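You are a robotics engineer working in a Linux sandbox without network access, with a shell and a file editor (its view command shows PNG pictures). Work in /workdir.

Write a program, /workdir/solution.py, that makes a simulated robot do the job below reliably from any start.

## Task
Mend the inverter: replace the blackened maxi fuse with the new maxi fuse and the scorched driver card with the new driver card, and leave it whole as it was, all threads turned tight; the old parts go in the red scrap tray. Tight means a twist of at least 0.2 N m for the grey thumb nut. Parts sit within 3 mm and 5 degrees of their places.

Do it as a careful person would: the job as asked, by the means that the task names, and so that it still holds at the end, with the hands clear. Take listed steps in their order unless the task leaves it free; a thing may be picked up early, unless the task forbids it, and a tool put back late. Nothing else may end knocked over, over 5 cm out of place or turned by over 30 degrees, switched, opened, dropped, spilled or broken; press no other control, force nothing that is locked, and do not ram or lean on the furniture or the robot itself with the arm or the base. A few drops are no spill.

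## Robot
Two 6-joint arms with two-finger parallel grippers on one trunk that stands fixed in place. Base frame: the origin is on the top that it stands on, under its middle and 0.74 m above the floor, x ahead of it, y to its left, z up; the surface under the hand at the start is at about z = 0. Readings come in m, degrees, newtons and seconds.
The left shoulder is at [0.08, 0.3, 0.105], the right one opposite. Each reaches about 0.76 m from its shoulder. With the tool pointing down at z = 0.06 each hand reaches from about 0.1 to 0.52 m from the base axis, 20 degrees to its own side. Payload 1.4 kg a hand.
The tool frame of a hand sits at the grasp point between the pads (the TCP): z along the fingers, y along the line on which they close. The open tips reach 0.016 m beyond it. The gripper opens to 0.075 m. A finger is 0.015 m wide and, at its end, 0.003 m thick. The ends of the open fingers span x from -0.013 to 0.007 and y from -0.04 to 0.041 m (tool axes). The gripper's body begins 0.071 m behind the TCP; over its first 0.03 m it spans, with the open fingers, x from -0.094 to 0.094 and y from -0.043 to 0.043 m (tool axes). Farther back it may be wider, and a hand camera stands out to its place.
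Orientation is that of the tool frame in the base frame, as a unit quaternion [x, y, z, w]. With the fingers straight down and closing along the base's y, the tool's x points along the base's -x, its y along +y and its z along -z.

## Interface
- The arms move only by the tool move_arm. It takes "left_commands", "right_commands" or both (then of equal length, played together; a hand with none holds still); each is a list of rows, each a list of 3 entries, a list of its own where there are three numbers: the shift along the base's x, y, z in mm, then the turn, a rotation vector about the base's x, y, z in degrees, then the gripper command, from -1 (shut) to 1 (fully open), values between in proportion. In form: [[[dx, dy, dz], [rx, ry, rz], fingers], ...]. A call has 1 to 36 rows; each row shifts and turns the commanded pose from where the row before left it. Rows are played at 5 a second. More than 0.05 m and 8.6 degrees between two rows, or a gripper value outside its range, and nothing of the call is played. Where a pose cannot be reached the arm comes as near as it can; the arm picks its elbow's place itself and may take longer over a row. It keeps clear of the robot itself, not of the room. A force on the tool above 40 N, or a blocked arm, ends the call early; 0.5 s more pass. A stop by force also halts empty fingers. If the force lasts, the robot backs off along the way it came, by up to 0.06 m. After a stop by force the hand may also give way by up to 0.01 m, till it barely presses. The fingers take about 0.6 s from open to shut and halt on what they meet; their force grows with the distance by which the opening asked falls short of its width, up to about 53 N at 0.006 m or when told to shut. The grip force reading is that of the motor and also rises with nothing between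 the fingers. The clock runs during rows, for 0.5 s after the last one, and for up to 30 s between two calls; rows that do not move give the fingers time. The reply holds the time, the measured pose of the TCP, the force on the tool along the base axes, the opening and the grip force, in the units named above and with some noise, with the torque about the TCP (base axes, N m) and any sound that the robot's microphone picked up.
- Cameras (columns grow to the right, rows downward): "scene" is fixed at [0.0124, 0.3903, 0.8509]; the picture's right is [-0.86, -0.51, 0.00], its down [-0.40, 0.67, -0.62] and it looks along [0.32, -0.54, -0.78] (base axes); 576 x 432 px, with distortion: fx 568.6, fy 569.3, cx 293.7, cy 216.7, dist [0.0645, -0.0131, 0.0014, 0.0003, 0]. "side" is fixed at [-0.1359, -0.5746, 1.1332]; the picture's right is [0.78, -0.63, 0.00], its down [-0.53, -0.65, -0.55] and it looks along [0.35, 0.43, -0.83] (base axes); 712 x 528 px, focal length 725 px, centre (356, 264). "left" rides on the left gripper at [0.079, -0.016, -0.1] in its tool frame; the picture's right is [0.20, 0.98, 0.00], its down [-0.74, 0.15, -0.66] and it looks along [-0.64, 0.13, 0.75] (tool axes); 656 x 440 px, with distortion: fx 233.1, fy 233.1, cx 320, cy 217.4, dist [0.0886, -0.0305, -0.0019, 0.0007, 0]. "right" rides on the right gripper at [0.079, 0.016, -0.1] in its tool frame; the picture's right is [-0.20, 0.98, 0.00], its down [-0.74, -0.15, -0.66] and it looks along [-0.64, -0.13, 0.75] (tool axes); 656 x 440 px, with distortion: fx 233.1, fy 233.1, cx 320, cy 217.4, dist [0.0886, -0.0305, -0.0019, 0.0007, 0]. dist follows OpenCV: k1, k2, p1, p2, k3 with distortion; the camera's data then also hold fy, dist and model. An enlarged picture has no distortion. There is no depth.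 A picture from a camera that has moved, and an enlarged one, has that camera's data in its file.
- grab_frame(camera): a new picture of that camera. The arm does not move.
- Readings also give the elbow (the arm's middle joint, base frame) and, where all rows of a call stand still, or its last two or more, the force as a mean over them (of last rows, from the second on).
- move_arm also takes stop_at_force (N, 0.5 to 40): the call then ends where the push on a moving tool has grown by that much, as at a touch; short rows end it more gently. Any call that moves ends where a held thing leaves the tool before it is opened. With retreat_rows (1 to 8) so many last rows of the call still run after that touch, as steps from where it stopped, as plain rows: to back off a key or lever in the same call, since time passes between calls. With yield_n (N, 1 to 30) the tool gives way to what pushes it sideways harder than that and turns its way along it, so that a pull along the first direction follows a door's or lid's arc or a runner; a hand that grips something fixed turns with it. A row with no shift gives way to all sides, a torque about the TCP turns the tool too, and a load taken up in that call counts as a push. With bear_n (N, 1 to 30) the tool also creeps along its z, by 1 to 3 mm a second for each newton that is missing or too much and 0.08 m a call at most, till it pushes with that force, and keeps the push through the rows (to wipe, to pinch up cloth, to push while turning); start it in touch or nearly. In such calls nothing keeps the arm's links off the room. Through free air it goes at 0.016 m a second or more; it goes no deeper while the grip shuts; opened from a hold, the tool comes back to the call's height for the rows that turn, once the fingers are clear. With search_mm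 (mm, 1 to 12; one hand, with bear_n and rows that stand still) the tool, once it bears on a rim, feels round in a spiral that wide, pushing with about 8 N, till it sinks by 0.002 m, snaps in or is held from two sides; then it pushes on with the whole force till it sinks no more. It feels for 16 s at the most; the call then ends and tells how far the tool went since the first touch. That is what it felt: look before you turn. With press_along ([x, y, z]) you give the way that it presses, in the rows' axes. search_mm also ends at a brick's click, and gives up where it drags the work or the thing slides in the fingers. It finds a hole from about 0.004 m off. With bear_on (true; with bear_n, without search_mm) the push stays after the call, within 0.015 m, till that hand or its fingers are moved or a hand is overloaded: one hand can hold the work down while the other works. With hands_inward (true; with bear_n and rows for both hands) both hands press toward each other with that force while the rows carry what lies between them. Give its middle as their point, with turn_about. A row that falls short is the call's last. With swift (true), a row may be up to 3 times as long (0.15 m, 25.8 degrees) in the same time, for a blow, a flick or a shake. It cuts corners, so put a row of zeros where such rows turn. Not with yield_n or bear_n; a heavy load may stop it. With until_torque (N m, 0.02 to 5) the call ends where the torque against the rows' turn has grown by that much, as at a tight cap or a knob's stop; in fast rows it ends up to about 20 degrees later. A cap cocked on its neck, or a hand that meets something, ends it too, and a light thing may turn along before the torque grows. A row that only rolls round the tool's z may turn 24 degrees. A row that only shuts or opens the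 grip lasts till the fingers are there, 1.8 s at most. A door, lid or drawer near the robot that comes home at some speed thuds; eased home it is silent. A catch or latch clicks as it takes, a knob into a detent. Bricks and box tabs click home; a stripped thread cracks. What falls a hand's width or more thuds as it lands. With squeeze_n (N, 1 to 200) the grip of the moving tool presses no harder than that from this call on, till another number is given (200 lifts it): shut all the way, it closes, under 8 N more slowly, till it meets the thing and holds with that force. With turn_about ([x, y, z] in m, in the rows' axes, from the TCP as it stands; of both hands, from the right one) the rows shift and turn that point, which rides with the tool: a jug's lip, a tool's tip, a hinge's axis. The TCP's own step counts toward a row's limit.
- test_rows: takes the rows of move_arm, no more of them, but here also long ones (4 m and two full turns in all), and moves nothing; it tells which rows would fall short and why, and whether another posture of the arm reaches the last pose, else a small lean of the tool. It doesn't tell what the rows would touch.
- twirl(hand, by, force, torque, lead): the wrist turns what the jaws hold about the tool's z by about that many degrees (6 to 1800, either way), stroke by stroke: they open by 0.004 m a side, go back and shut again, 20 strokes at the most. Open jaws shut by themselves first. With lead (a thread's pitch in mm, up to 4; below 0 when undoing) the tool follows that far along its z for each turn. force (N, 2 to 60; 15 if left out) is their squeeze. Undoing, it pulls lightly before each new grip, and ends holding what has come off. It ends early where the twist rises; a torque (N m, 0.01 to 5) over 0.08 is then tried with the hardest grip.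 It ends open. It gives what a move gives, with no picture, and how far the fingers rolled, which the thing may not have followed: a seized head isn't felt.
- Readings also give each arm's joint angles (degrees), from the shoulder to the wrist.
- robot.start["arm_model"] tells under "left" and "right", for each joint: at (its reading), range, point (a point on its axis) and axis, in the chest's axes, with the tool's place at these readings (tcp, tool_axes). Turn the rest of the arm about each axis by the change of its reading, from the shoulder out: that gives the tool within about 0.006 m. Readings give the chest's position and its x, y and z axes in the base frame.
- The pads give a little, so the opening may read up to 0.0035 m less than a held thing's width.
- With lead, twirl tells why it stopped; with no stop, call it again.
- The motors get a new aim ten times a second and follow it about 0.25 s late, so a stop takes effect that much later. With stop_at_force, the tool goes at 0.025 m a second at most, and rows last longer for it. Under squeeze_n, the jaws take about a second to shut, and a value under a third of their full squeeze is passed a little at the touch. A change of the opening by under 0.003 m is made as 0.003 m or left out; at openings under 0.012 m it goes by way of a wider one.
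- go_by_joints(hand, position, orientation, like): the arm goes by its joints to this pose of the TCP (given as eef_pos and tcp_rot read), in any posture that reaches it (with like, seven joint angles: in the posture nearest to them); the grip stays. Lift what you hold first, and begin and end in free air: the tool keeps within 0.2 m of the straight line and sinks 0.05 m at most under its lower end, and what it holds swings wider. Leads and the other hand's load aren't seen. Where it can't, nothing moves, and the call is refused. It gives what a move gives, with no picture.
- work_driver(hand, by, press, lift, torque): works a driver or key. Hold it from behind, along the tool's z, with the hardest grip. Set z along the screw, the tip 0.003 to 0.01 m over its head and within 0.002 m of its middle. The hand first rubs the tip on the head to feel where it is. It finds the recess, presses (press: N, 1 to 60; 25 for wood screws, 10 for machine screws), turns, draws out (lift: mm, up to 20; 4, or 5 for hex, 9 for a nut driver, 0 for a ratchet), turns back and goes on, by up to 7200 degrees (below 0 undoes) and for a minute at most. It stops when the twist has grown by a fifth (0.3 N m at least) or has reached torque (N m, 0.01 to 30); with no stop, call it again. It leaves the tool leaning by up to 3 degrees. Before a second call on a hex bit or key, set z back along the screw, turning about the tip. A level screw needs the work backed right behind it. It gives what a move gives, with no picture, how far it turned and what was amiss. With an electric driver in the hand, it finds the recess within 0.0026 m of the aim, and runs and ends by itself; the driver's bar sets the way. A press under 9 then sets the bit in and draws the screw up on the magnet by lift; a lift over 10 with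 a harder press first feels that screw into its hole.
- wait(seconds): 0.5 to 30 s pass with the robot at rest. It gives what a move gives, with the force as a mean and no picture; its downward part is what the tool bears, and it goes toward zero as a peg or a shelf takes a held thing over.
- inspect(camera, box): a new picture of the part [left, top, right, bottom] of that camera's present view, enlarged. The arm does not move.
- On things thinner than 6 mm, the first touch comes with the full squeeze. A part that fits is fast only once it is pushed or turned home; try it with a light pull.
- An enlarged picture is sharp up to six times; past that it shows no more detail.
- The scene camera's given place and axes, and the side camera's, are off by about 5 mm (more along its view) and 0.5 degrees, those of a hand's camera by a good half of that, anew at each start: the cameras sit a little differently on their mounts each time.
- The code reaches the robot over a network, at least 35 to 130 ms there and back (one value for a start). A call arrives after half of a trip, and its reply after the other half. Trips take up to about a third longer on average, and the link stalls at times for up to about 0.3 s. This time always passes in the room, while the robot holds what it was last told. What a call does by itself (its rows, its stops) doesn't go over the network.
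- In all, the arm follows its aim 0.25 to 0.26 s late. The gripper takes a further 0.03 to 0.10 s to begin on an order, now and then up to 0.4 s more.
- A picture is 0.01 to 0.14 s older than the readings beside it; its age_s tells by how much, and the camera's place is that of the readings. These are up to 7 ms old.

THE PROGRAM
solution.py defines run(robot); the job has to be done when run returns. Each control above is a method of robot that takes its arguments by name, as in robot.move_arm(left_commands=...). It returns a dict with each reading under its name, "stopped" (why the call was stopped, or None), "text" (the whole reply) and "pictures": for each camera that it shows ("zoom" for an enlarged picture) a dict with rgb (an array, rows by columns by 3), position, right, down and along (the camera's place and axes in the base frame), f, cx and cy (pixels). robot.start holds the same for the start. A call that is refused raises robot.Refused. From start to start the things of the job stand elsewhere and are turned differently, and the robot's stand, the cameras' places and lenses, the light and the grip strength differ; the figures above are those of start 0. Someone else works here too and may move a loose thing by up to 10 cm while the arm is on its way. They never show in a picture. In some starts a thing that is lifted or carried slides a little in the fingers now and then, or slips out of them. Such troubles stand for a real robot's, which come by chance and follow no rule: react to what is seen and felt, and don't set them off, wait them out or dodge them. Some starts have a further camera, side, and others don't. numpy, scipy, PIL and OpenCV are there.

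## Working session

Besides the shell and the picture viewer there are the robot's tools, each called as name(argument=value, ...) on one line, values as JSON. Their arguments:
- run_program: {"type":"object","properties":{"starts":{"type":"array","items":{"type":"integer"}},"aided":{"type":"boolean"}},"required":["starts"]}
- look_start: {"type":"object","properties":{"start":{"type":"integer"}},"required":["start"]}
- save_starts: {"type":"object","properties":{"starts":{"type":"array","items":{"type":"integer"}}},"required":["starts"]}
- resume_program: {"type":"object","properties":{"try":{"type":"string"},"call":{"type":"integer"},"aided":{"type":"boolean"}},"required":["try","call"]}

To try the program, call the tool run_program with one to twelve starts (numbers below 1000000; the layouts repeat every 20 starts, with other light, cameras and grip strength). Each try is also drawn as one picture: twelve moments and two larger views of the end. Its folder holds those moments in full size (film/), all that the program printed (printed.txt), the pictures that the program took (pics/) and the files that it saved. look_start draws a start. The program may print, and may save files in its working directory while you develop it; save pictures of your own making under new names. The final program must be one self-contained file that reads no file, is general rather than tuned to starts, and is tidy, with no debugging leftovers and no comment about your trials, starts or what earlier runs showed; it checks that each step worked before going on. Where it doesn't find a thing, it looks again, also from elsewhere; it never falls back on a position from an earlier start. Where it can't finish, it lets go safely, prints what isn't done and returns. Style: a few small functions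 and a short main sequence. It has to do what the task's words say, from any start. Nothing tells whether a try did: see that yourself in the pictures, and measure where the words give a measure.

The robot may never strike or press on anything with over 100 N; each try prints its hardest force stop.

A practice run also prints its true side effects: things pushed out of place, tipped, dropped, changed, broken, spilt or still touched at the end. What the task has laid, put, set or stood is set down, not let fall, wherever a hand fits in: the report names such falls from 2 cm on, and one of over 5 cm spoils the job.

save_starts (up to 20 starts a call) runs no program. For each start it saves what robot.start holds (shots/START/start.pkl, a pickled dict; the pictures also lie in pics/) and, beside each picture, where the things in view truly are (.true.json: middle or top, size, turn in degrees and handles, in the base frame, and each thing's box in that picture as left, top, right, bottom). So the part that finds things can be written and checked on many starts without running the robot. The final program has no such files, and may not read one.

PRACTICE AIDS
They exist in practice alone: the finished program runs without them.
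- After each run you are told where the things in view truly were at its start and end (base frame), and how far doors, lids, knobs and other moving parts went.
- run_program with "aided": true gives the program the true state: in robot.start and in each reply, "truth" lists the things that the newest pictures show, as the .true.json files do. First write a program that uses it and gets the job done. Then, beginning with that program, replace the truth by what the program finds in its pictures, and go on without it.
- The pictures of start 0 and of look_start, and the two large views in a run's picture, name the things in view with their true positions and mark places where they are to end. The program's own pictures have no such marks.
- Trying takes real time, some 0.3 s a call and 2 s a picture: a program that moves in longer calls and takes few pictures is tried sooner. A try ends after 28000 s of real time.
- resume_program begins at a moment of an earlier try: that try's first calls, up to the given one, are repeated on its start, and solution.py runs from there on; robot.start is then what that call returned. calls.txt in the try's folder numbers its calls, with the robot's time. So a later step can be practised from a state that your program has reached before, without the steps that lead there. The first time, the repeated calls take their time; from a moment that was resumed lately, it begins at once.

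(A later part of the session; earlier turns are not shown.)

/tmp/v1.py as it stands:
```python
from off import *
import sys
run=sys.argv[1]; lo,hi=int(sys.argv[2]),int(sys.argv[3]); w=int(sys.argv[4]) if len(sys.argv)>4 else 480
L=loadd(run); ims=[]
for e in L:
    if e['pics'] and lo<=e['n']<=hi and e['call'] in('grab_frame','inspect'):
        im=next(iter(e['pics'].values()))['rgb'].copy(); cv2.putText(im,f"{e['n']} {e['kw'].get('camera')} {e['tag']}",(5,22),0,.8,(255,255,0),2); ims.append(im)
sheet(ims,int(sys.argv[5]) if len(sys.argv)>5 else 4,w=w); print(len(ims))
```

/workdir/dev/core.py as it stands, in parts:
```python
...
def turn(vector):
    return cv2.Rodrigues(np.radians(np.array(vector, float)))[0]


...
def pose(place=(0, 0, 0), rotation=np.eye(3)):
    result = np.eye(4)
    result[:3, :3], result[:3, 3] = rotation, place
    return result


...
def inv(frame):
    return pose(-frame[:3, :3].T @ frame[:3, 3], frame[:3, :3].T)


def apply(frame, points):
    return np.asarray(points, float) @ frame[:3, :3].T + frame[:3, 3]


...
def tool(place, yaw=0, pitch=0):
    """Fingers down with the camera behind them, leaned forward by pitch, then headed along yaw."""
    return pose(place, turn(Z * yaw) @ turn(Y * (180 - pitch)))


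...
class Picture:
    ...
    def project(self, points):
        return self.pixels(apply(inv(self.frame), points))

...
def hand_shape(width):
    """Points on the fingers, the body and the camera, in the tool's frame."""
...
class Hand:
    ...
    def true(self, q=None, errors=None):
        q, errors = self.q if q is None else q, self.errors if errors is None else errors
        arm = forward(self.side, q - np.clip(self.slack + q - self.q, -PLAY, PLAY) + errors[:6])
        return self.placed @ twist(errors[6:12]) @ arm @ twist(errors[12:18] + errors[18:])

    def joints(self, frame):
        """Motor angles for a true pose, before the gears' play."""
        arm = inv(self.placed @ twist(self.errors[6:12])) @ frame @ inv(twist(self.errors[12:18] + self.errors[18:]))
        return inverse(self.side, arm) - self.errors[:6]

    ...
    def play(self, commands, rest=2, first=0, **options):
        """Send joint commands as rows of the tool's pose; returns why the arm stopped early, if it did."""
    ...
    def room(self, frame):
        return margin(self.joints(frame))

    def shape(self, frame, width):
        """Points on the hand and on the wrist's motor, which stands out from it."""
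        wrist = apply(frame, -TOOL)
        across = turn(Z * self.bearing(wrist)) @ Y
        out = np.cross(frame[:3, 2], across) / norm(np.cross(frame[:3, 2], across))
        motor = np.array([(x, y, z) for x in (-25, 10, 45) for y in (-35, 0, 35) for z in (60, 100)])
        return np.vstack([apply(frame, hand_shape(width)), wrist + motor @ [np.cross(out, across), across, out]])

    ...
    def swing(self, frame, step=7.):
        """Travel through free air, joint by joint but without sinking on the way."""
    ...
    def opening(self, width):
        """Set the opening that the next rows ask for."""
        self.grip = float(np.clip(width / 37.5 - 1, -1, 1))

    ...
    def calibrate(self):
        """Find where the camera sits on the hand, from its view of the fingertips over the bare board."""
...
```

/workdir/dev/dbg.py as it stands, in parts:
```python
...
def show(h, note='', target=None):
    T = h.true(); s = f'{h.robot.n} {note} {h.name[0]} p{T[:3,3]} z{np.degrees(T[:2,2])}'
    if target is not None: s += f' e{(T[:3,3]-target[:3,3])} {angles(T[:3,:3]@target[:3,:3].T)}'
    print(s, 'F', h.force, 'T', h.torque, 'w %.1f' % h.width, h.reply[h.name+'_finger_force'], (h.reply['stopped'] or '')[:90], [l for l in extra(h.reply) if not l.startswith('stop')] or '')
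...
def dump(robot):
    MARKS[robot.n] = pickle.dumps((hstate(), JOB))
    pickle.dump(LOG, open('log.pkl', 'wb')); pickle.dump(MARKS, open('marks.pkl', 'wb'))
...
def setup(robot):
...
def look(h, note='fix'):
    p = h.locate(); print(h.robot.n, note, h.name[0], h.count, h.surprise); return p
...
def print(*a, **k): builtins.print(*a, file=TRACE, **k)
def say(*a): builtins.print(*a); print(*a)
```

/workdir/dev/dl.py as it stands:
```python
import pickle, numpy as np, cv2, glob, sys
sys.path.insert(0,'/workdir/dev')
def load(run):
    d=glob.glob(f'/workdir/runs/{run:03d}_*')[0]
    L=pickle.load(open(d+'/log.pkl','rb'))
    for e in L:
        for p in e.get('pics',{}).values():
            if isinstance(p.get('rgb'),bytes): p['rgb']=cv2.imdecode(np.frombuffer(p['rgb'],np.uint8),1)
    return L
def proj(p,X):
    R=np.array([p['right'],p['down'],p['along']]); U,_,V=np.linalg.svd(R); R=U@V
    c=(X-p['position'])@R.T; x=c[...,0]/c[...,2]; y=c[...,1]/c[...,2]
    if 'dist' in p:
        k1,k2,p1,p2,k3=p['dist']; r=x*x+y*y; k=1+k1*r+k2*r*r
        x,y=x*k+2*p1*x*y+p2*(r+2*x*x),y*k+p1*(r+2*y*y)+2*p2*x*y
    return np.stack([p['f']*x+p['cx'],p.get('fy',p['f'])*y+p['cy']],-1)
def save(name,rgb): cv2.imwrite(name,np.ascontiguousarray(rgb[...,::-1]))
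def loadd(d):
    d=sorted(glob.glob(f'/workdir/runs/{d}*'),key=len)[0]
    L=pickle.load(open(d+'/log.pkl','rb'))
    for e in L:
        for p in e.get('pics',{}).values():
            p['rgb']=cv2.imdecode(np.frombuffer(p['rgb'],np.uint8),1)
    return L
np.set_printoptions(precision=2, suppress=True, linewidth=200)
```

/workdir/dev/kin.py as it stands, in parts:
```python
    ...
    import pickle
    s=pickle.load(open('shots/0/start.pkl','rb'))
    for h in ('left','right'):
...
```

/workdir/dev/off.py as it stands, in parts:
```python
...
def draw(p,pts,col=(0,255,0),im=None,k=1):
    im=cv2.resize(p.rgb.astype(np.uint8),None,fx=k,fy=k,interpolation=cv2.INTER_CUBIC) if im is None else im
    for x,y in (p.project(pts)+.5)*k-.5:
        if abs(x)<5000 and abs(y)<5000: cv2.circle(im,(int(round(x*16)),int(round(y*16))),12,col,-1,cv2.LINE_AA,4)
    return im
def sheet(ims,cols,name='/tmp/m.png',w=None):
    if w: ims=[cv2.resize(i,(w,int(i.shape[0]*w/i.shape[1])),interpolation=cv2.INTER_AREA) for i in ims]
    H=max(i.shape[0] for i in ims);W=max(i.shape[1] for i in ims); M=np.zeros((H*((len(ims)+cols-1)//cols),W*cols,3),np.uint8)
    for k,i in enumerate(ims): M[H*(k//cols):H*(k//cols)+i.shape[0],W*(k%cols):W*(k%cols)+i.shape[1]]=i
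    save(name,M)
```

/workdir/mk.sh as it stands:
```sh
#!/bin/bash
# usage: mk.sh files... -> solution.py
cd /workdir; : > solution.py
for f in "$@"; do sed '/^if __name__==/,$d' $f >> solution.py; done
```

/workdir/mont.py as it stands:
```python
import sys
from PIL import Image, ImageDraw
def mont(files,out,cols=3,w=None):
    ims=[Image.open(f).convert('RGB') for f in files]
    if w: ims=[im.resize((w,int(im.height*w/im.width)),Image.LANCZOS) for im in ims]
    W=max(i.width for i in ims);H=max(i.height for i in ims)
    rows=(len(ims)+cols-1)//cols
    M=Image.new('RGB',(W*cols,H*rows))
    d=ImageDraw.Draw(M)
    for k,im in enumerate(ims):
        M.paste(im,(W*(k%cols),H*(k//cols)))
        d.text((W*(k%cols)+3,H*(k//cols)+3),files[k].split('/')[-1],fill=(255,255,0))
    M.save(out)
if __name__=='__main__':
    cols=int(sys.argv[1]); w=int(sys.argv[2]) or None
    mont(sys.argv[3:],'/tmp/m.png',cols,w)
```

View /tmp/m.png

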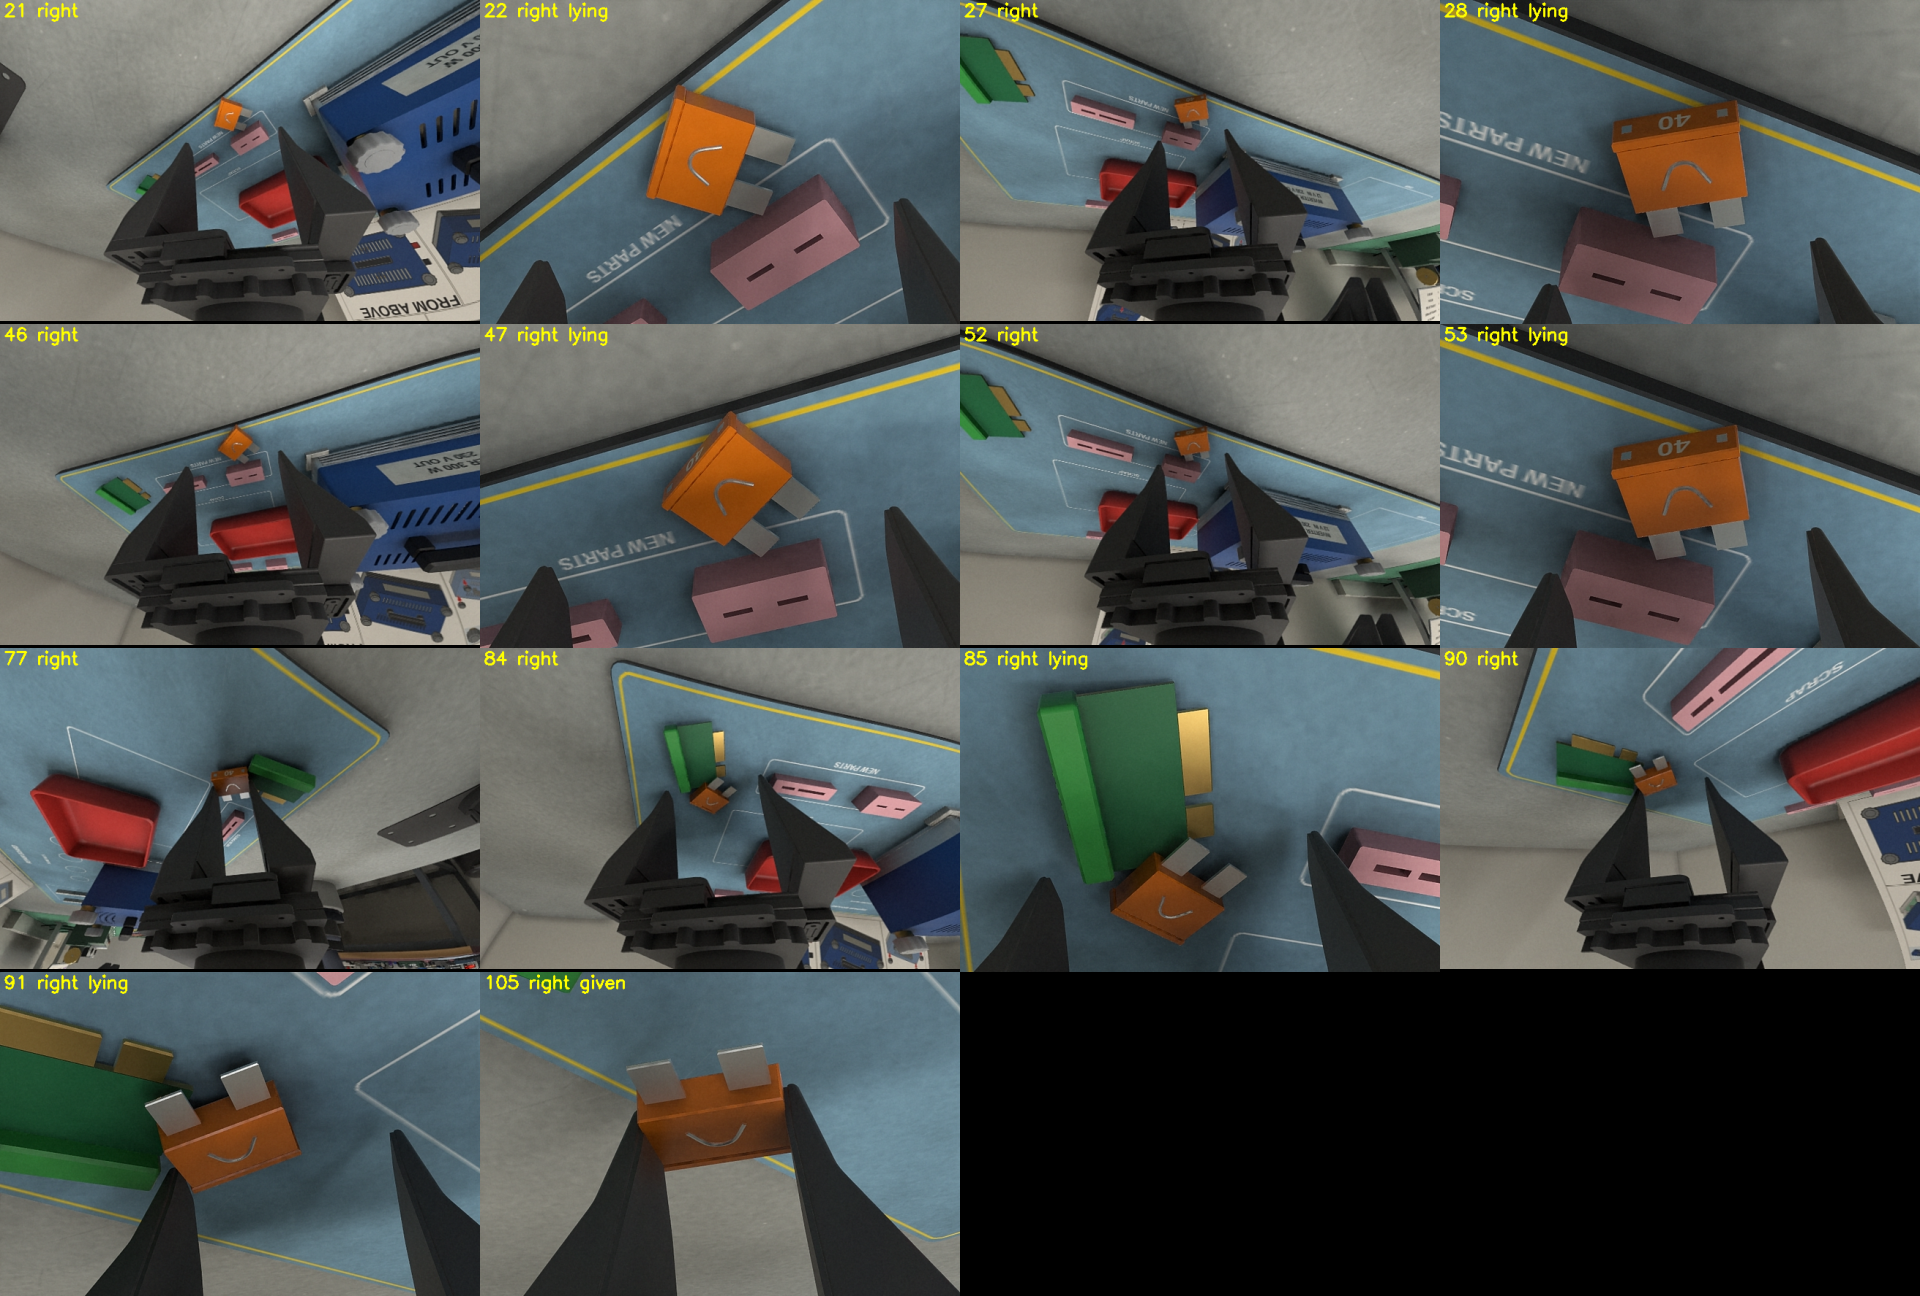

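```bash
cd /workdir && ls runs/016_start22 runs/016_start22/film runs/016_start22/pics | head -80; cat runs/016_start22/printed.txt | head -30; export PYTHONPATH=$PYTHONPATH:/workdir/dev; python3 - <<'E'
from off import *
L=loadd('016_start22')
for e in L:
    if 28<=e['n']<=41 or 53<=e['n']<=79:
        if 'right_wrist_force' in e: print(e['n'],e['hands']['right']['true'][:3,3],e['right_wrist_force'],e['right_ft_torque'],e['hands']['right']['q'],e['hands']['right']['command']-e['hands']['right']['q'],(e['stopped'] or '')[:50])
E
```

```text
runs/016_start22:
calls.txt
film
film.png
log.pkl
marks.pkl
pics
printed.txt
solution.py
trace.txt

runs/016_start22/film:
00_0s.png
01_10s.png
02_23s.png
03_34s.png
04_46s.png
05_58s.png
06_69s.png
07_82s.png
08_94s.png
09_107s.png
10_120s.png
11_127s.png

runs/016_start22/pics:
000_left.json
000_left.png
000_right.json
000_right.png
000_scene.json
000_scene.png
000_side.json
000_side.png
003_zoom.json
003_zoom.png
005_zoom.json
005_zoom.png
008_zoom.json
008_zoom.png
010_right.json
010_right.png
013_zoom.json
013_zoom.png
016_zoom.json
016_zoom.png
018_zoom.json
018_zoom.png
020_left.json
020_left.png
024_right.json
024_right.png
025_zoom.json
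025_zoom.png
031_right.json
031_right.png
032_zoom.json
032_zoom.png
054_right.json
054_right.png
055_zoom.json
055_zoom.png
061_right.json
061_right.png
062_zoom.json
062_zoom.png
092_right.json
092_right.png
101_right.json
101_right.png
102_zoom.json
102_zoom.png
108_right.json
108_right.png
109_zoom.json
109_zoom.png
125_zoom.json
125_zoom.png
Traceback (most recent call last):
  File "solution.py", line 914, in run
    held = take_lying(R, part, p, obs); JOB['held'] = held; mark(robot, 'picked')
  File "solution.py", line 873, in take_lying
    print('held', untwist(inv(frame) @ seen), part.score)
                          ~~~~~~~~~~~^~~~~~
ValueError: matmul: Input operand 1 does not have enough dimensions (has 0, gufunc core with signature (n?,k),(k,m?)->(n?,m?) requires 1)

29 [ -98.86 -168.02   67.46] [-0.5, 0.8, 2.8] [-0.11, 0.02, 0.02] [ 52.45   5.22 112.27  53.99  94.62  16.59] [-0.55  2.04  4.35 -5.66 -0.99  1.16] 
30 [ -98.59 -165.54   47.84] [-1.2, 0.3, 3.3] [-0.07, -0.02, 0.03] [ 52.44   6.65 115.33  49.39  94.08  17.44] [-0.8   1.12  1.41 -1.07 -0.45  0.31] 
31 [ -98.7  -167.38   45.05] [-0.1, -2.7, 11.2] [1.26, -0.54, -0.04] [ 52.23   6.87 115.74  49.17  94.05  17.39] [ 0.71  2.11  4.69 -6.14  0.98 -1.01] 
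32 [ -99.37 -169.07   33.29] [-7.7, -13.4, 13.5] [2.03, -0.97, -0.05] [ 52.5    7.39 117.97  46.42  94.27  16.67] [ 0.58  4.17  0.25 -3.39  0.75 -0.3 ] 
33 [ -99.42 -169.05   33.37] [-7.8, -15.4, 17.7] [2.67, -1.25, -0.08] [ 52.59   7.71 117.53  46.97  94.26  16.56] [ 0.56  6.47 -0.25 -3.94  0.76 -0.18] 
34 [-100.32 -170.34   32.18] [-5.4, -11.5, 20.7] [2.43, -1.32, 0.09] [ 52.62   9.   116.34  48.58  94.33  16.54] [  0.59   2.77   4.7  -10.04   0.86   1.21] 
35 [ -98.46 -167.86   31.02] [-11.9, -19.1, 22.4] [3.05, -1.7, 0.11] [ 52.6    7.3  118.55  45.28  94.33  16.74] [ 0.72  6.93  0.74 -6.73  0.86  1.01] 
36 [ -98.8  -168.14   28.85] [-12.2, -20.0, 24.3] [3.4, -1.82, 0.07] [ 52.64   7.93 118.38  45.48  94.28  16.7 ] [ 0.68  7.47  0.44 -6.94  0.9   1.05] 
37 [ -99.25 -168.15   29.35] [-13.6, -22.4, 28.0] [3.71, -2.05, 0.09] [ 52.71   8.35 117.78  46.25  94.32  16.79] [ 0.6   8.42  0.35 -7.71  0.87  0.96] 
38 [ -99.54 -168.28   29.69] [-0.4, -2.6, 4.3] [0.57, -0.15, 0.0] [ 52.74   8.63 117.37  46.8   94.31  16.84] [-0.43  9.64  0.13 -8.25  0.87  0.92] stopped in row 3 (right hand): the force on the to
39 [-100.56 -169.38   34.54] [-7.7, -11.0, 12.8] [1.82, -1.03, 0.02] [ 52.46   8.17 116.62  48.27  94.08  16.61] [-0.32  4.58 -1.21  0.    0.    0.  ] 
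40 [-101.39 -170.49   36.66] [-5.5, -3.3, 12.5] [0.48, -0.53, 0.18] [ 52.5    9.04 115.21  50.27  94.19  16.59] [-0.36  3.7   0.2  -2.   -0.11  0.02] 
41 [-104.05 -162.78   35.68] [-0.8, 0.3, -3.0] [0.05, 0.0, 0.02] [ 53.39   9.99 114.38  49.86  92.74  15.87] [-1.24 -5.12 -3.71  5.91  2.58  2.34] 
54 [-100.45 -167.2    57.08] [0.5, 0.6, 2.5] [-0.06, 0.01, 0.02] [ 52.79   6.62 113.22  52.59  94.82  18.04] [-0.34  1.55  3.83 -4.75 -0.51 -0.36] 
55 [-100.43 -166.78   35.79] [2.4, 5.4, 0.3] [-0.01, -0.04, -0.03] [ 52.84   7.91 116.85  47.45  94.7   17.98] [-0.64 -2.33  1.37  0.39 -0.38 -0.31] 
56 [-101.72 -169.2    33.88] [2.0, 3.4, 0.3] [0.03, 0.01, -0.01] [ 52.66   7.41 117.79  46.94  94.59  17.91] [-0.55 -4.1  -0.36  0.9  -0.28 -0.24] 
57 [-100.21 -167.1    46.01] [-2.9, -3.0, -0.9] [0.05, -0.03, -0.03] [ 52.74   4.72 117.93  46.85  94.65  17.96] [-0.76  1.62 -2.65  2.96 -0.14 -0.55] 
58 [-101.79 -169.27   42.85] [-4.0, -4.0, -1.7] [0.03, -0.02, -0.01] [ 52.74   6.37 116.82  48.6   94.7   17.97] [-0.93  0.2  -2.39  1.2  -0.19 -0.56] 
59 [ -99.87 -167.11   44.88] [-4.1, -3.8, -1.1] [0.03, -0.04, -0.05] [ 52.61   6.41 116.3   48.57  94.79  18.14] [-0.8   0.34 -2.2   1.24 -0.28 -0.73] 
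60 [ -97.82 -164.59   47.39] [-1.0, -0.3, 1.2] [0.08, -0.05, -0.03] [ 52.63   6.39 115.72  48.51  94.84  18.13] [-0.82  0.58 -0.34  1.3  -0.33 -0.72] 
61 [ -97.46 -165.51   46.97] [1.5, -0.5, 1.0] [0.02, 0.0, -0.04] [ 52.45   6.52 115.7   48.73  94.71  17.97] [ 0.56  0.63 -0.08  1.07 -0.2  -0.56] 
62 [ -97.72 -165.9    45.25] [2.5, 2.2, 0.6] [0.04, 0.03, -0.05] [ 52.79   6.86 115.78  48.73  94.71  17.86] [ 0.42 -1.2  -0.    1.07 -0.2  -0.45] 
63 [ -98.88 -165.41   45.07] [-1.3, 0.0, 9.7] [0.96, -0.52, -0.01] [ 53.03   6.77 115.83  48.7   94.8   17.97] [-0.87  1.98  2.97 -4.19 -0.57 -0.98] 
64 [ -99.19 -165.9    34.11] [-7.6, -9.7, 11.4] [1.51, -0.9, 0.0] [ 52.8    7.6  117.63  46.15  94.72  17.87] [-0.82  3.54 -0.62 -1.64 -0.48 -0.88] 
65 [ -99.37 -165.38   33.76] [-10.3, -11.9, 16.7] [2.19, -1.31, 0.01] [ 52.51   7.89 117.33  46.41  94.04  17.31] [-0.81  5.47 -0.76 -1.9   0.2  -0.32] 
66 [-100.5  -166.53   34.62] [-4.4, -9.4, 18.3] [2.17, -1.16, 0.1] [ 52.23   8.97 115.87  48.44  93.39  17.05] [ 0.93  2.23  3.96 -8.31  2.25  1.17] 
67 [ -99.08 -164.78   32.72] [-13.2, -16.7, 20.8] [2.75, -1.74, 0.21] [ 52.7    7.67 117.81  45.59  93.86  17.1 ] [-0.92  6.27  0.52 -5.46  1.78  1.12] 
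68 [ -99.02 -165.19   29.95] [-14.8, -17.6, 23.9] [3.14, -1.93, 0.18] [ 52.47   8.41 117.66  45.65  93.96  17.17] [-0.93  6.68  0.51 -5.52  1.68  1.05] 
69 [ -99.54 -165.88   30.97] [-16.6, -18.8, 26.6] [3.43, -2.18, 0.23] [ 52.49   9.04 116.66  47.09  93.91  17.23] [-1.21  7.62  0.27 -6.96  1.73  0.99] 
70 [-100.73 -166.16   32.41] [-10.7, -15.5, 29.0] [3.39, -1.92, 0.32] [ 52.33   9.68 115.58  48.6   93.42  17.16] [  0.42   4.11   5.25 -13.     3.57   1.95] 
71 [ -99.13 -164.17   29.17] [-2.1, -3.9, 4.2] [0.75, -0.29, -0.01] [ 52.78   8.28 117.96  45.09  93.84  17.32] [-1.5   7.76  2.92 -9.49  3.15  1.79] stopped in row 3 (right hand): the force on the to
72 [ -98.68 -163.77   32.56] [-0.7, -2.8, 1.4] [-0.01, 0.06, 0.08] [ 52.46   7.56 117.97  45.27  93.88  17.2 ] [0. 0. 0. 0. 0. 0.] 
73 [ -98.98 -164.17   33.09] [-7.8, -9.1, 0.9] [0.55, -0.42, 0.29] [ 52.56   7.5  117.85  45.49  93.72  17.1 ] [ 0.35  3.06 -5.66  1.58  4.2   2.65] 
74 [ -99.5  -168.12   39.6 ] [-4.3, -4.6, -3.1] [0.04, 0.04, 0.06] [ 53.13   9.79 113.7   51.35  95.4   18.16] [ -1.09   4.1  -17.84  13.65   2.36   0.54] 
75 [ -74.18 -144.4    91.05] [3.9, 3.3, 1.9] [-0.01, -0.09, -0.02] [52.7  13.83 96.83 63.33 97.57 18.71] [ -27.17  -16.46   14.74   13.76  -17.09 -122.08] 
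76 [ -34.87 -303.27  101.86] [1.6, 0.9, 16.7] [-0.19, 0.1, -0.08] [  26.29   -2.09  111.68   75.49   81.44 -102.2 ] [  0.61   1.62  18.14 -19.62  -0.93  -1.02] 
78 [ -37.01 -302.     34.57] [-2.0, 5.3, 34.0] [-0.27, 0.17, -0.09] [  26.81   -2.65  127.71   56.11   82.34 -102.61] [-2.15  4.09  6.33 -5.42 -1.88 -1.88] 
79 [ -37.98 -303.73   29.45] [-2.3, -2.4, 2.6] [0.08, -0.15, 0.04] [  25.99   -3.17  129.47   54.18   81.77 -102.19] [-1.34  4.61  4.57 -3.49 -1.31 -2.29] stopped in row 1 (right hand): the force on the to
```

```bash
cd /workdir && python3 -c "
from PIL import Image
for f in ['03_34s','06_69s']: print(Image.open('runs/016_start22/film/'+f+'.png').size)"; python3 mont.py 2 900 runs/016_start22/film/03_34s.png runs/016_start22/film/06_69s.png
```

```text
(640, 400)
(640, 400)
```

View /tmp/m.png

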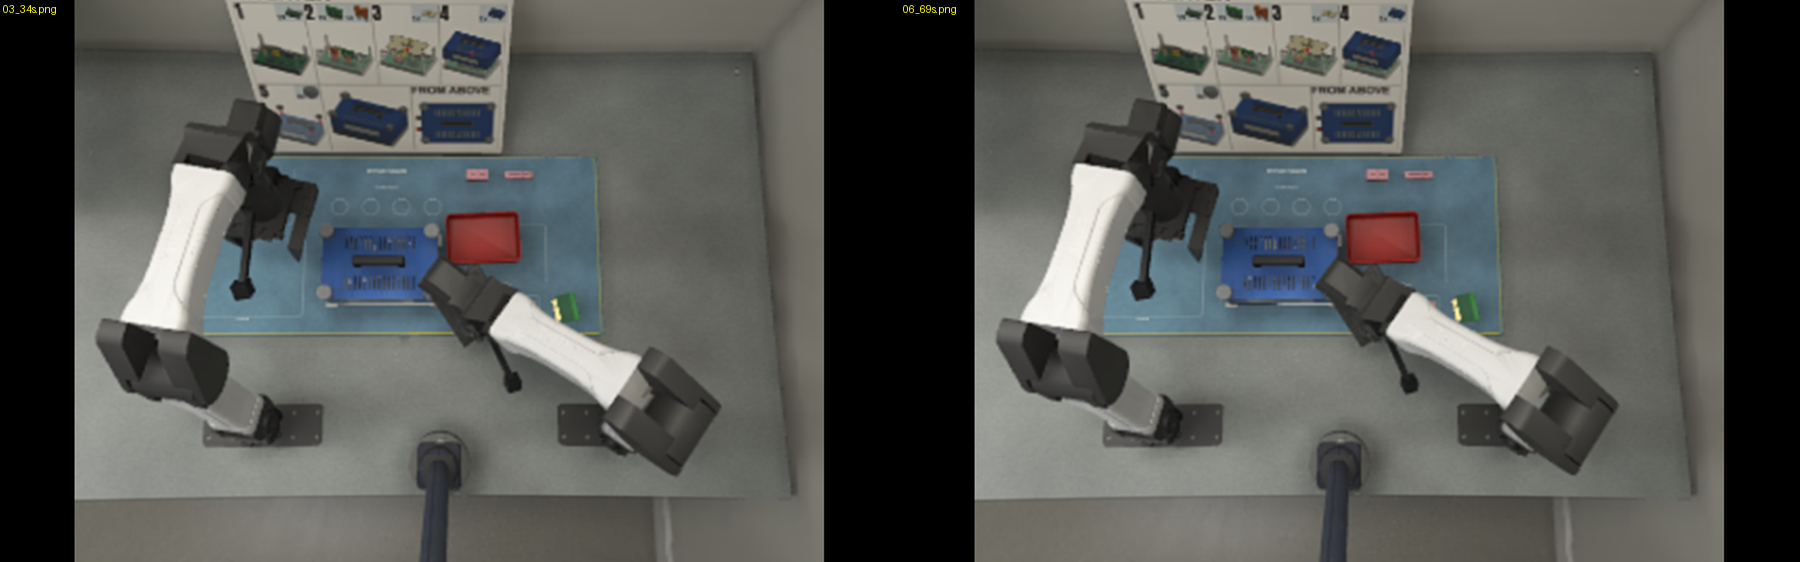

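```bash
cd /workdir && export PYTHONPATH=$PYTHONPATH:/workdir/dev; python3 /tmp/v1.py 016_start25 42 160 480
```

```text
26
```

View /tmp/m.png

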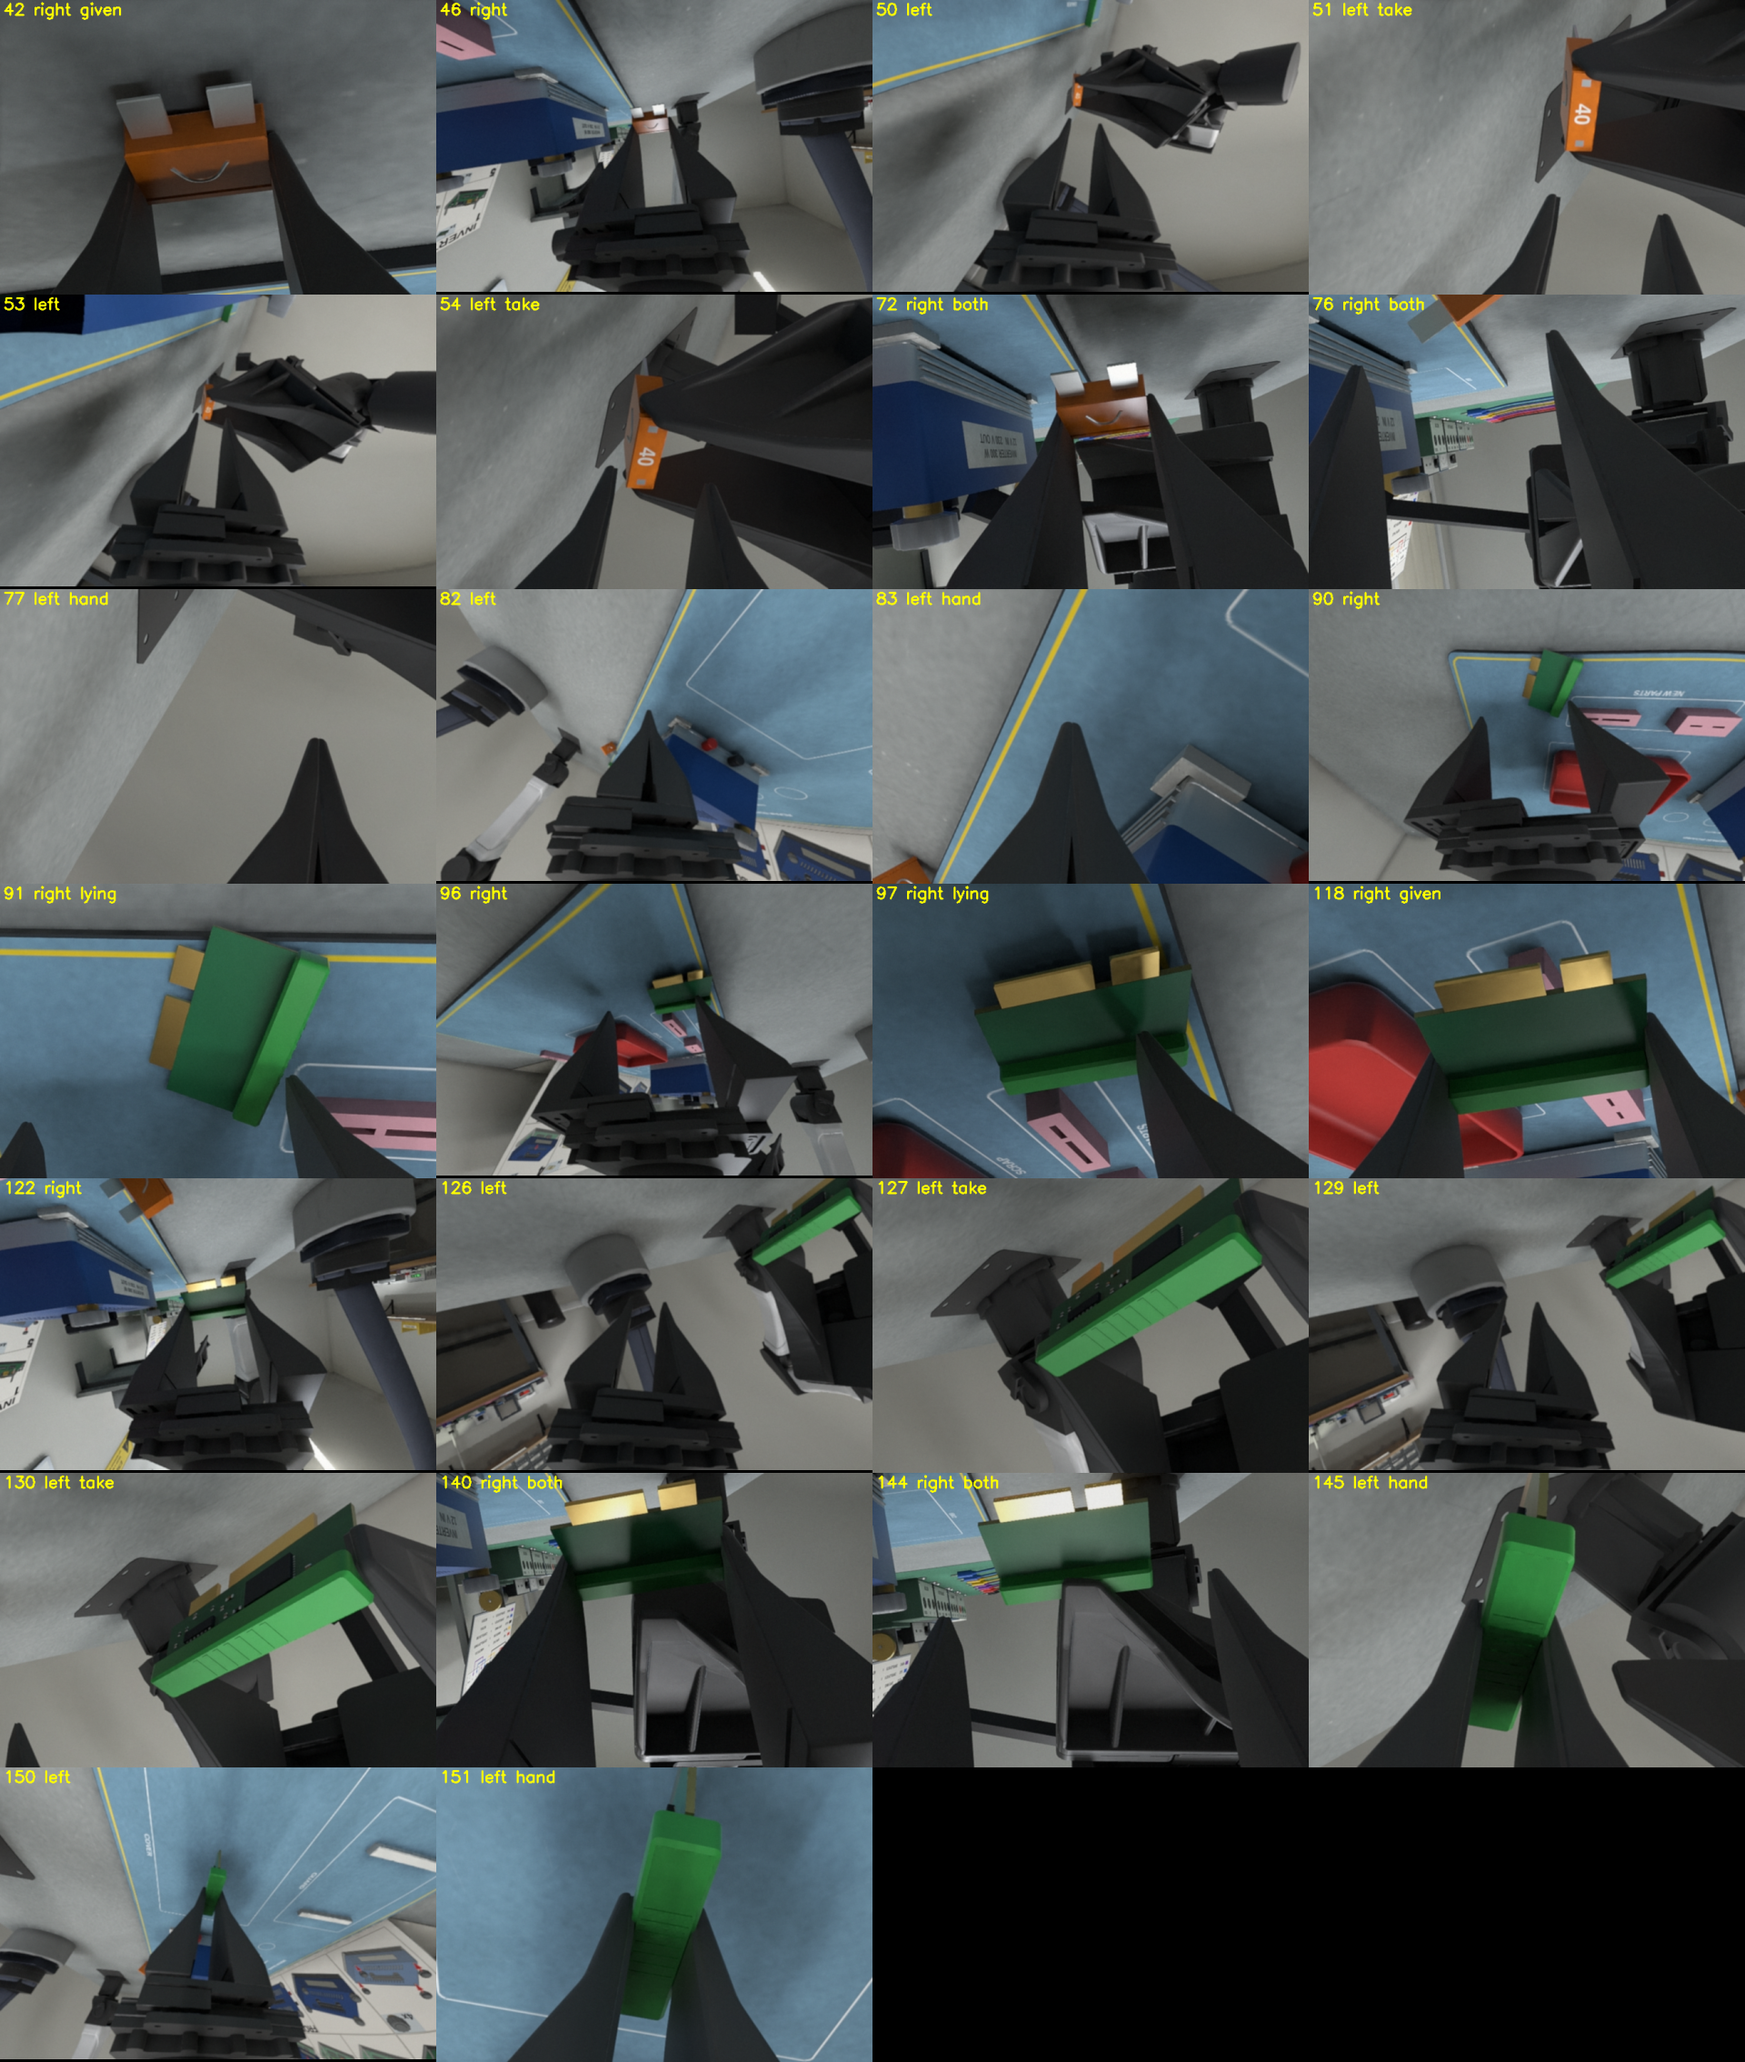

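```bash
cd /workdir && cat > dev/e13.py <<'E'

def run(robot):
    robot, L, R = setup(robot)
    try:
        for h in (R, L):
            h.swing(h.base @ tool((300, -380 * h.side, 130), -50 * h.side)); print('cal', h.calibrate(), h.cal); h.opening(75)
            h.swing(h.base @ tool((330, -250 * h.side, 150), 10 * h.side)); look(h)
        L.swing(L.base @ tool((150, 500, 150), 65, 10))
        cam = Picture(robot.start['pictures']['scene']); cam.frame = JOB['camera']
        for place, yaw, pitch, width in (((300, -60, 200), 30, 50, 75), ((300, -60, 200), 120, 50, 75), ((300, -60, 200), 120, 50, 0), ((300, -60, 220), 30, 90, 75), ((300, -60, 220), 30, 90, 30), ((300, -60, 200), 30, 20, 40)):
            for roll in (-90, 0, 90):
                f = R.base @ tool(place, yaw, pitch) @ pose(rotation=turn(Z * roll))
                if R.room(f) < 3: print('skip', yaw, pitch, roll, R.joints(f)); continue
                R.opening(width); R.swing(f); R.play([], rest=3); show(R, 'at', f)
                u = cam.project(apply(R.true(), (-30, 0, -80)))
                robot.tag = 'shape'; robot.inspect(camera='scene', box=[int(v) for v in np.r_[u - (150, 112), u + (150, 112)].clip(0, [575, 431, 575, 431])]); robot.tag = ''
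    except Exception:
        import traceback; say(traceback.format_exc()[-600:])
    finally: dump(robot)
E
./mk.sh dev/core.py dev/parts.py dev/dbg.py dev/e13.py
```

```text
(no output)
```

run_program(starts=[0], aided=true)

```text
start 0: the program ran to its end; ended at 69 s after 55 calls; force stops 0; side effects: none; picture: runs/017_start0/film.png
truly, at the start (base frame, m): inverter guard middle [0.325, 0.0, 0.069], turned -90.0 degrees; inverter cover middle [0.325, 0.0, 0.067], turned -90.0 degrees; new maxi fuse middle [0.237, -0.144, 0.013], turned -103.0 degrees; new driver card middle [0.181, -0.296, 0.007], turned 58.0 degrees; grey thumb nut middle [0.274, 0.086, 0.088], turned -90.0 degrees; grey thumb nut middle [0.376, 0.086, 0.088], turned -90.0 degrees; grey thumb nut middle [0.273, -0.086, 0.088], turned -90.0 degrees; grey thumb nut middle [0.376, -0.086, 0.088], turned -90.0 degrees; inv scrap top [0.395, -0.187, 0.012], turned 138.0 degrees; red scrap tray middle [0.395, -0.187, 0.021], turned 138.0 degrees; inverter chassis middle [0.325, 0.006, 0.048], turned -90.0 degrees; repair kit board middle [0.375, 0.0, 0.011], turned -90.0 degrees; inverter leaflet middle [0.646, -0.037, 0.133], turned -91.0 degrees
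truly, at the end (base frame, m): inverter guard middle [0.325, 0.0, 0.069], turned -90.0 degrees; inverter cover middle [0.325, 0.0, 0.067], turned -90.0 degrees; new maxi fuse middle [0.237, -0.144, 0.013], turned -103.0 degrees; new driver card middle [0.181, -0.296, 0.007], turned 58.0 degrees; grey thumb nut middle [0.274, 0.086, 0.088], turned -90.0 degrees; grey thumb nut middle [0.376, 0.086, 0.088], turned -90.0 degrees; grey thumb nut middle [0.273, -0.086, 0.088], turned -90.0 degrees; grey thumb nut middle [0.376, -0.086, 0.088], turned -90.0 degrees; inv scrap top [0.395, -0.187, 0.012], turned 138.0 degrees; inverter chassis middle [0.325, 0.006, 0.048], turned -90.0 degrees; repair kit board middle [0.375, 0.0, 0.011], turned -90.0 degrees; red scrap tray middle [0.395, -0.187, 0.021], turned 138.0 degrees; inverter leaflet middle [0.646, -0.037, 0.133], turned -91.0 degrees
```

```bash
cd /workdir && export PYTHONPATH=$PYTHONPATH:/workdir/dev; cut -c1-200 runs/017_start0/trace.txt; cat > /tmp/v2.py <<'E'
from off import *
L=loadd('017_start0'); M=pickle.load(open('runs/017_start0/marks.pkl','rb')); hs,job=pickle.loads(M[max(M)])
ims=[];D=[]
for e in L:
    if e['tag']=='shape':
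        p=Picture(next(iter(e['pics'].values())))
        s=Picture(pickle.load(open('shots/0/start.pkl','rb'))['pictures']['scene'])
        p.frame=job['camera']@inv(s.frame)@p.frame
        h=e['hands']['right']; D.append((p,h['true'],h['width']))
        im=draw(p,apply(h['true'],hand_shape(round(h['width']))))
        cv2.putText(im,str(e['n']),(5,22),0,.8,(255,255,0),2); ims.append(im)
pickle.dump(D,open('/tmp/shape.pkl','wb'))
print(len(ims),ims[0].shape); sheet(ims,4,w=500)
E
python3 /tmp/v2.py
```

```text
cal True [-0.38  2.    2.68  0.64  0.29  0.09]
9 fix r 178 [-5.31  5.09 -0.49 -0.27 -3.49  0.82]
cal True [ 5.95  0.5  -4.61 -0.33 -0.39  0.11]
18 fix l 245 [-3.33  3.37  0.19 -1.54 -1.23  1.25]
21 at r p[-31.52 -64.01 199.72] z[37.69 22.19] e[-3.78 -1.13 -0.28] [0.25 0.42 0.15] F [3.4 3.8 2.8] T [0.   0.15 0.04] w 74.9 0.0  
24 at r p[-28.79 -64.29 197.  ] z[38.06 21.75] e[-1.05 -1.4  -3.  ] [ 0.22  0.23 -0.48] F [-3.6 -2.3 -3.7] T [-0.09 -0.04  0.02] w 74.9 0.1  
27 at r p[-29.98 -64.67 200.63] z[37.87 21.49] e[-2.24 -1.78  0.63] [-0.    0.62 -0.65] F [1.8 3.3 3.2] T [-0.12  0.06  0.  ] w 74.9 0.2  
skip 120 50 -90 [ 21.08   7.56  93.88  92.13  41.   165.58]
skip 120 50 0 [ 27.15  16.25  75.37  95.02  40.4  -95.23]
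skip 120 50 90 [ 23.11  27.86  67.43  96.28  40.7  -11.59]
skip 120 50 -90 [ 21.08   7.56  93.88  92.13  41.   165.58]
skip 120 50 0 [ 27.15  16.25  75.37  95.02  40.4  -95.23]
skip 120 50 90 [ 23.11  27.86  67.43  96.28  40.7  -11.59]
30 at r p[-30.28 -63.21 217.84] z[49.54 28.79] e[-2.54 -0.33 -2.16] [-0.03  0.31  0.19] F [ 2.5 -0.8  3. ] T [-0.05  0.07  0.04] w 74.9 0.0  
33 at r p[-29.92 -64.14 219.25] z[49.59 28.69] e[-2.18 -1.26 -0.75] [ 0.64 -0.17  0.08] F [ 0.4  3.5 -0.8] T [ 0.03 -0.14 -0.08] w 74.9 0.1  
36 at r p[-28.58 -62.99 215.63] z[49.71 28.46] e[-0.84 -0.1  -4.37] [-0.55  1.23 -0.18] F [-1.   1.   1.9] T [-0.15  0.04 -0.06] w 74.9 0.1  
39 at r p[-29.78 -62.68 217.24] z[49.44 28.95] e[-2.04  0.21 -2.76] [-0.25  0.79  0.38] F [ 1.7 -0.9  2.6] T [-0.04  0.07  0.09] w 29.7 0.0  
42 at r p[-30.03 -65.22 221.15] z[49.67 28.56] e[-2.28 -2.34  1.15] [ 0.81 -0.13 -0.07] F [0.3 3.3 0.3] T [ 0.06 -0.11 -0.09] w 29.7 0.2  
45 at r p[-27.57 -63.97 215.17] z[49.68 28.52] e[ 0.17 -1.08 -4.83] [-0.37  1.18 -0.11] F [-0.1  0.4  2.9] T [-0.1   0.06 -0.05] w 29.7 0.1  
48 at r p[-30.86 -64.7  197.47] z[16.96 10.13] e[-3.11 -1.82 -2.53] [ 0.41  0.04 -0.15] F [-3.1 -4.9 -5.5] T [ 0.06 -0.07 -0.05] w 39.5 0.1  
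51 at r p[-29.38 -64.14 199.84] z[17.14  9.97] e[-1.63 -1.26 -0.16] [ 0.34 -0.09 -0.46] F [-4.4 -3.8 -4.9] T [-0.01 -0.09  0.03] w 39.5 0.1  
54 at r p[-29.97 -65.92 199.29] z[16.63  9.29] e[-2.23 -3.04 -0.71] [-0.26  0.52 -0.86] F [3.6 3.5 2.6] T [-0.11  0.05  0.04] w 39.5 0.0  
12 (435, 576, 3)
```

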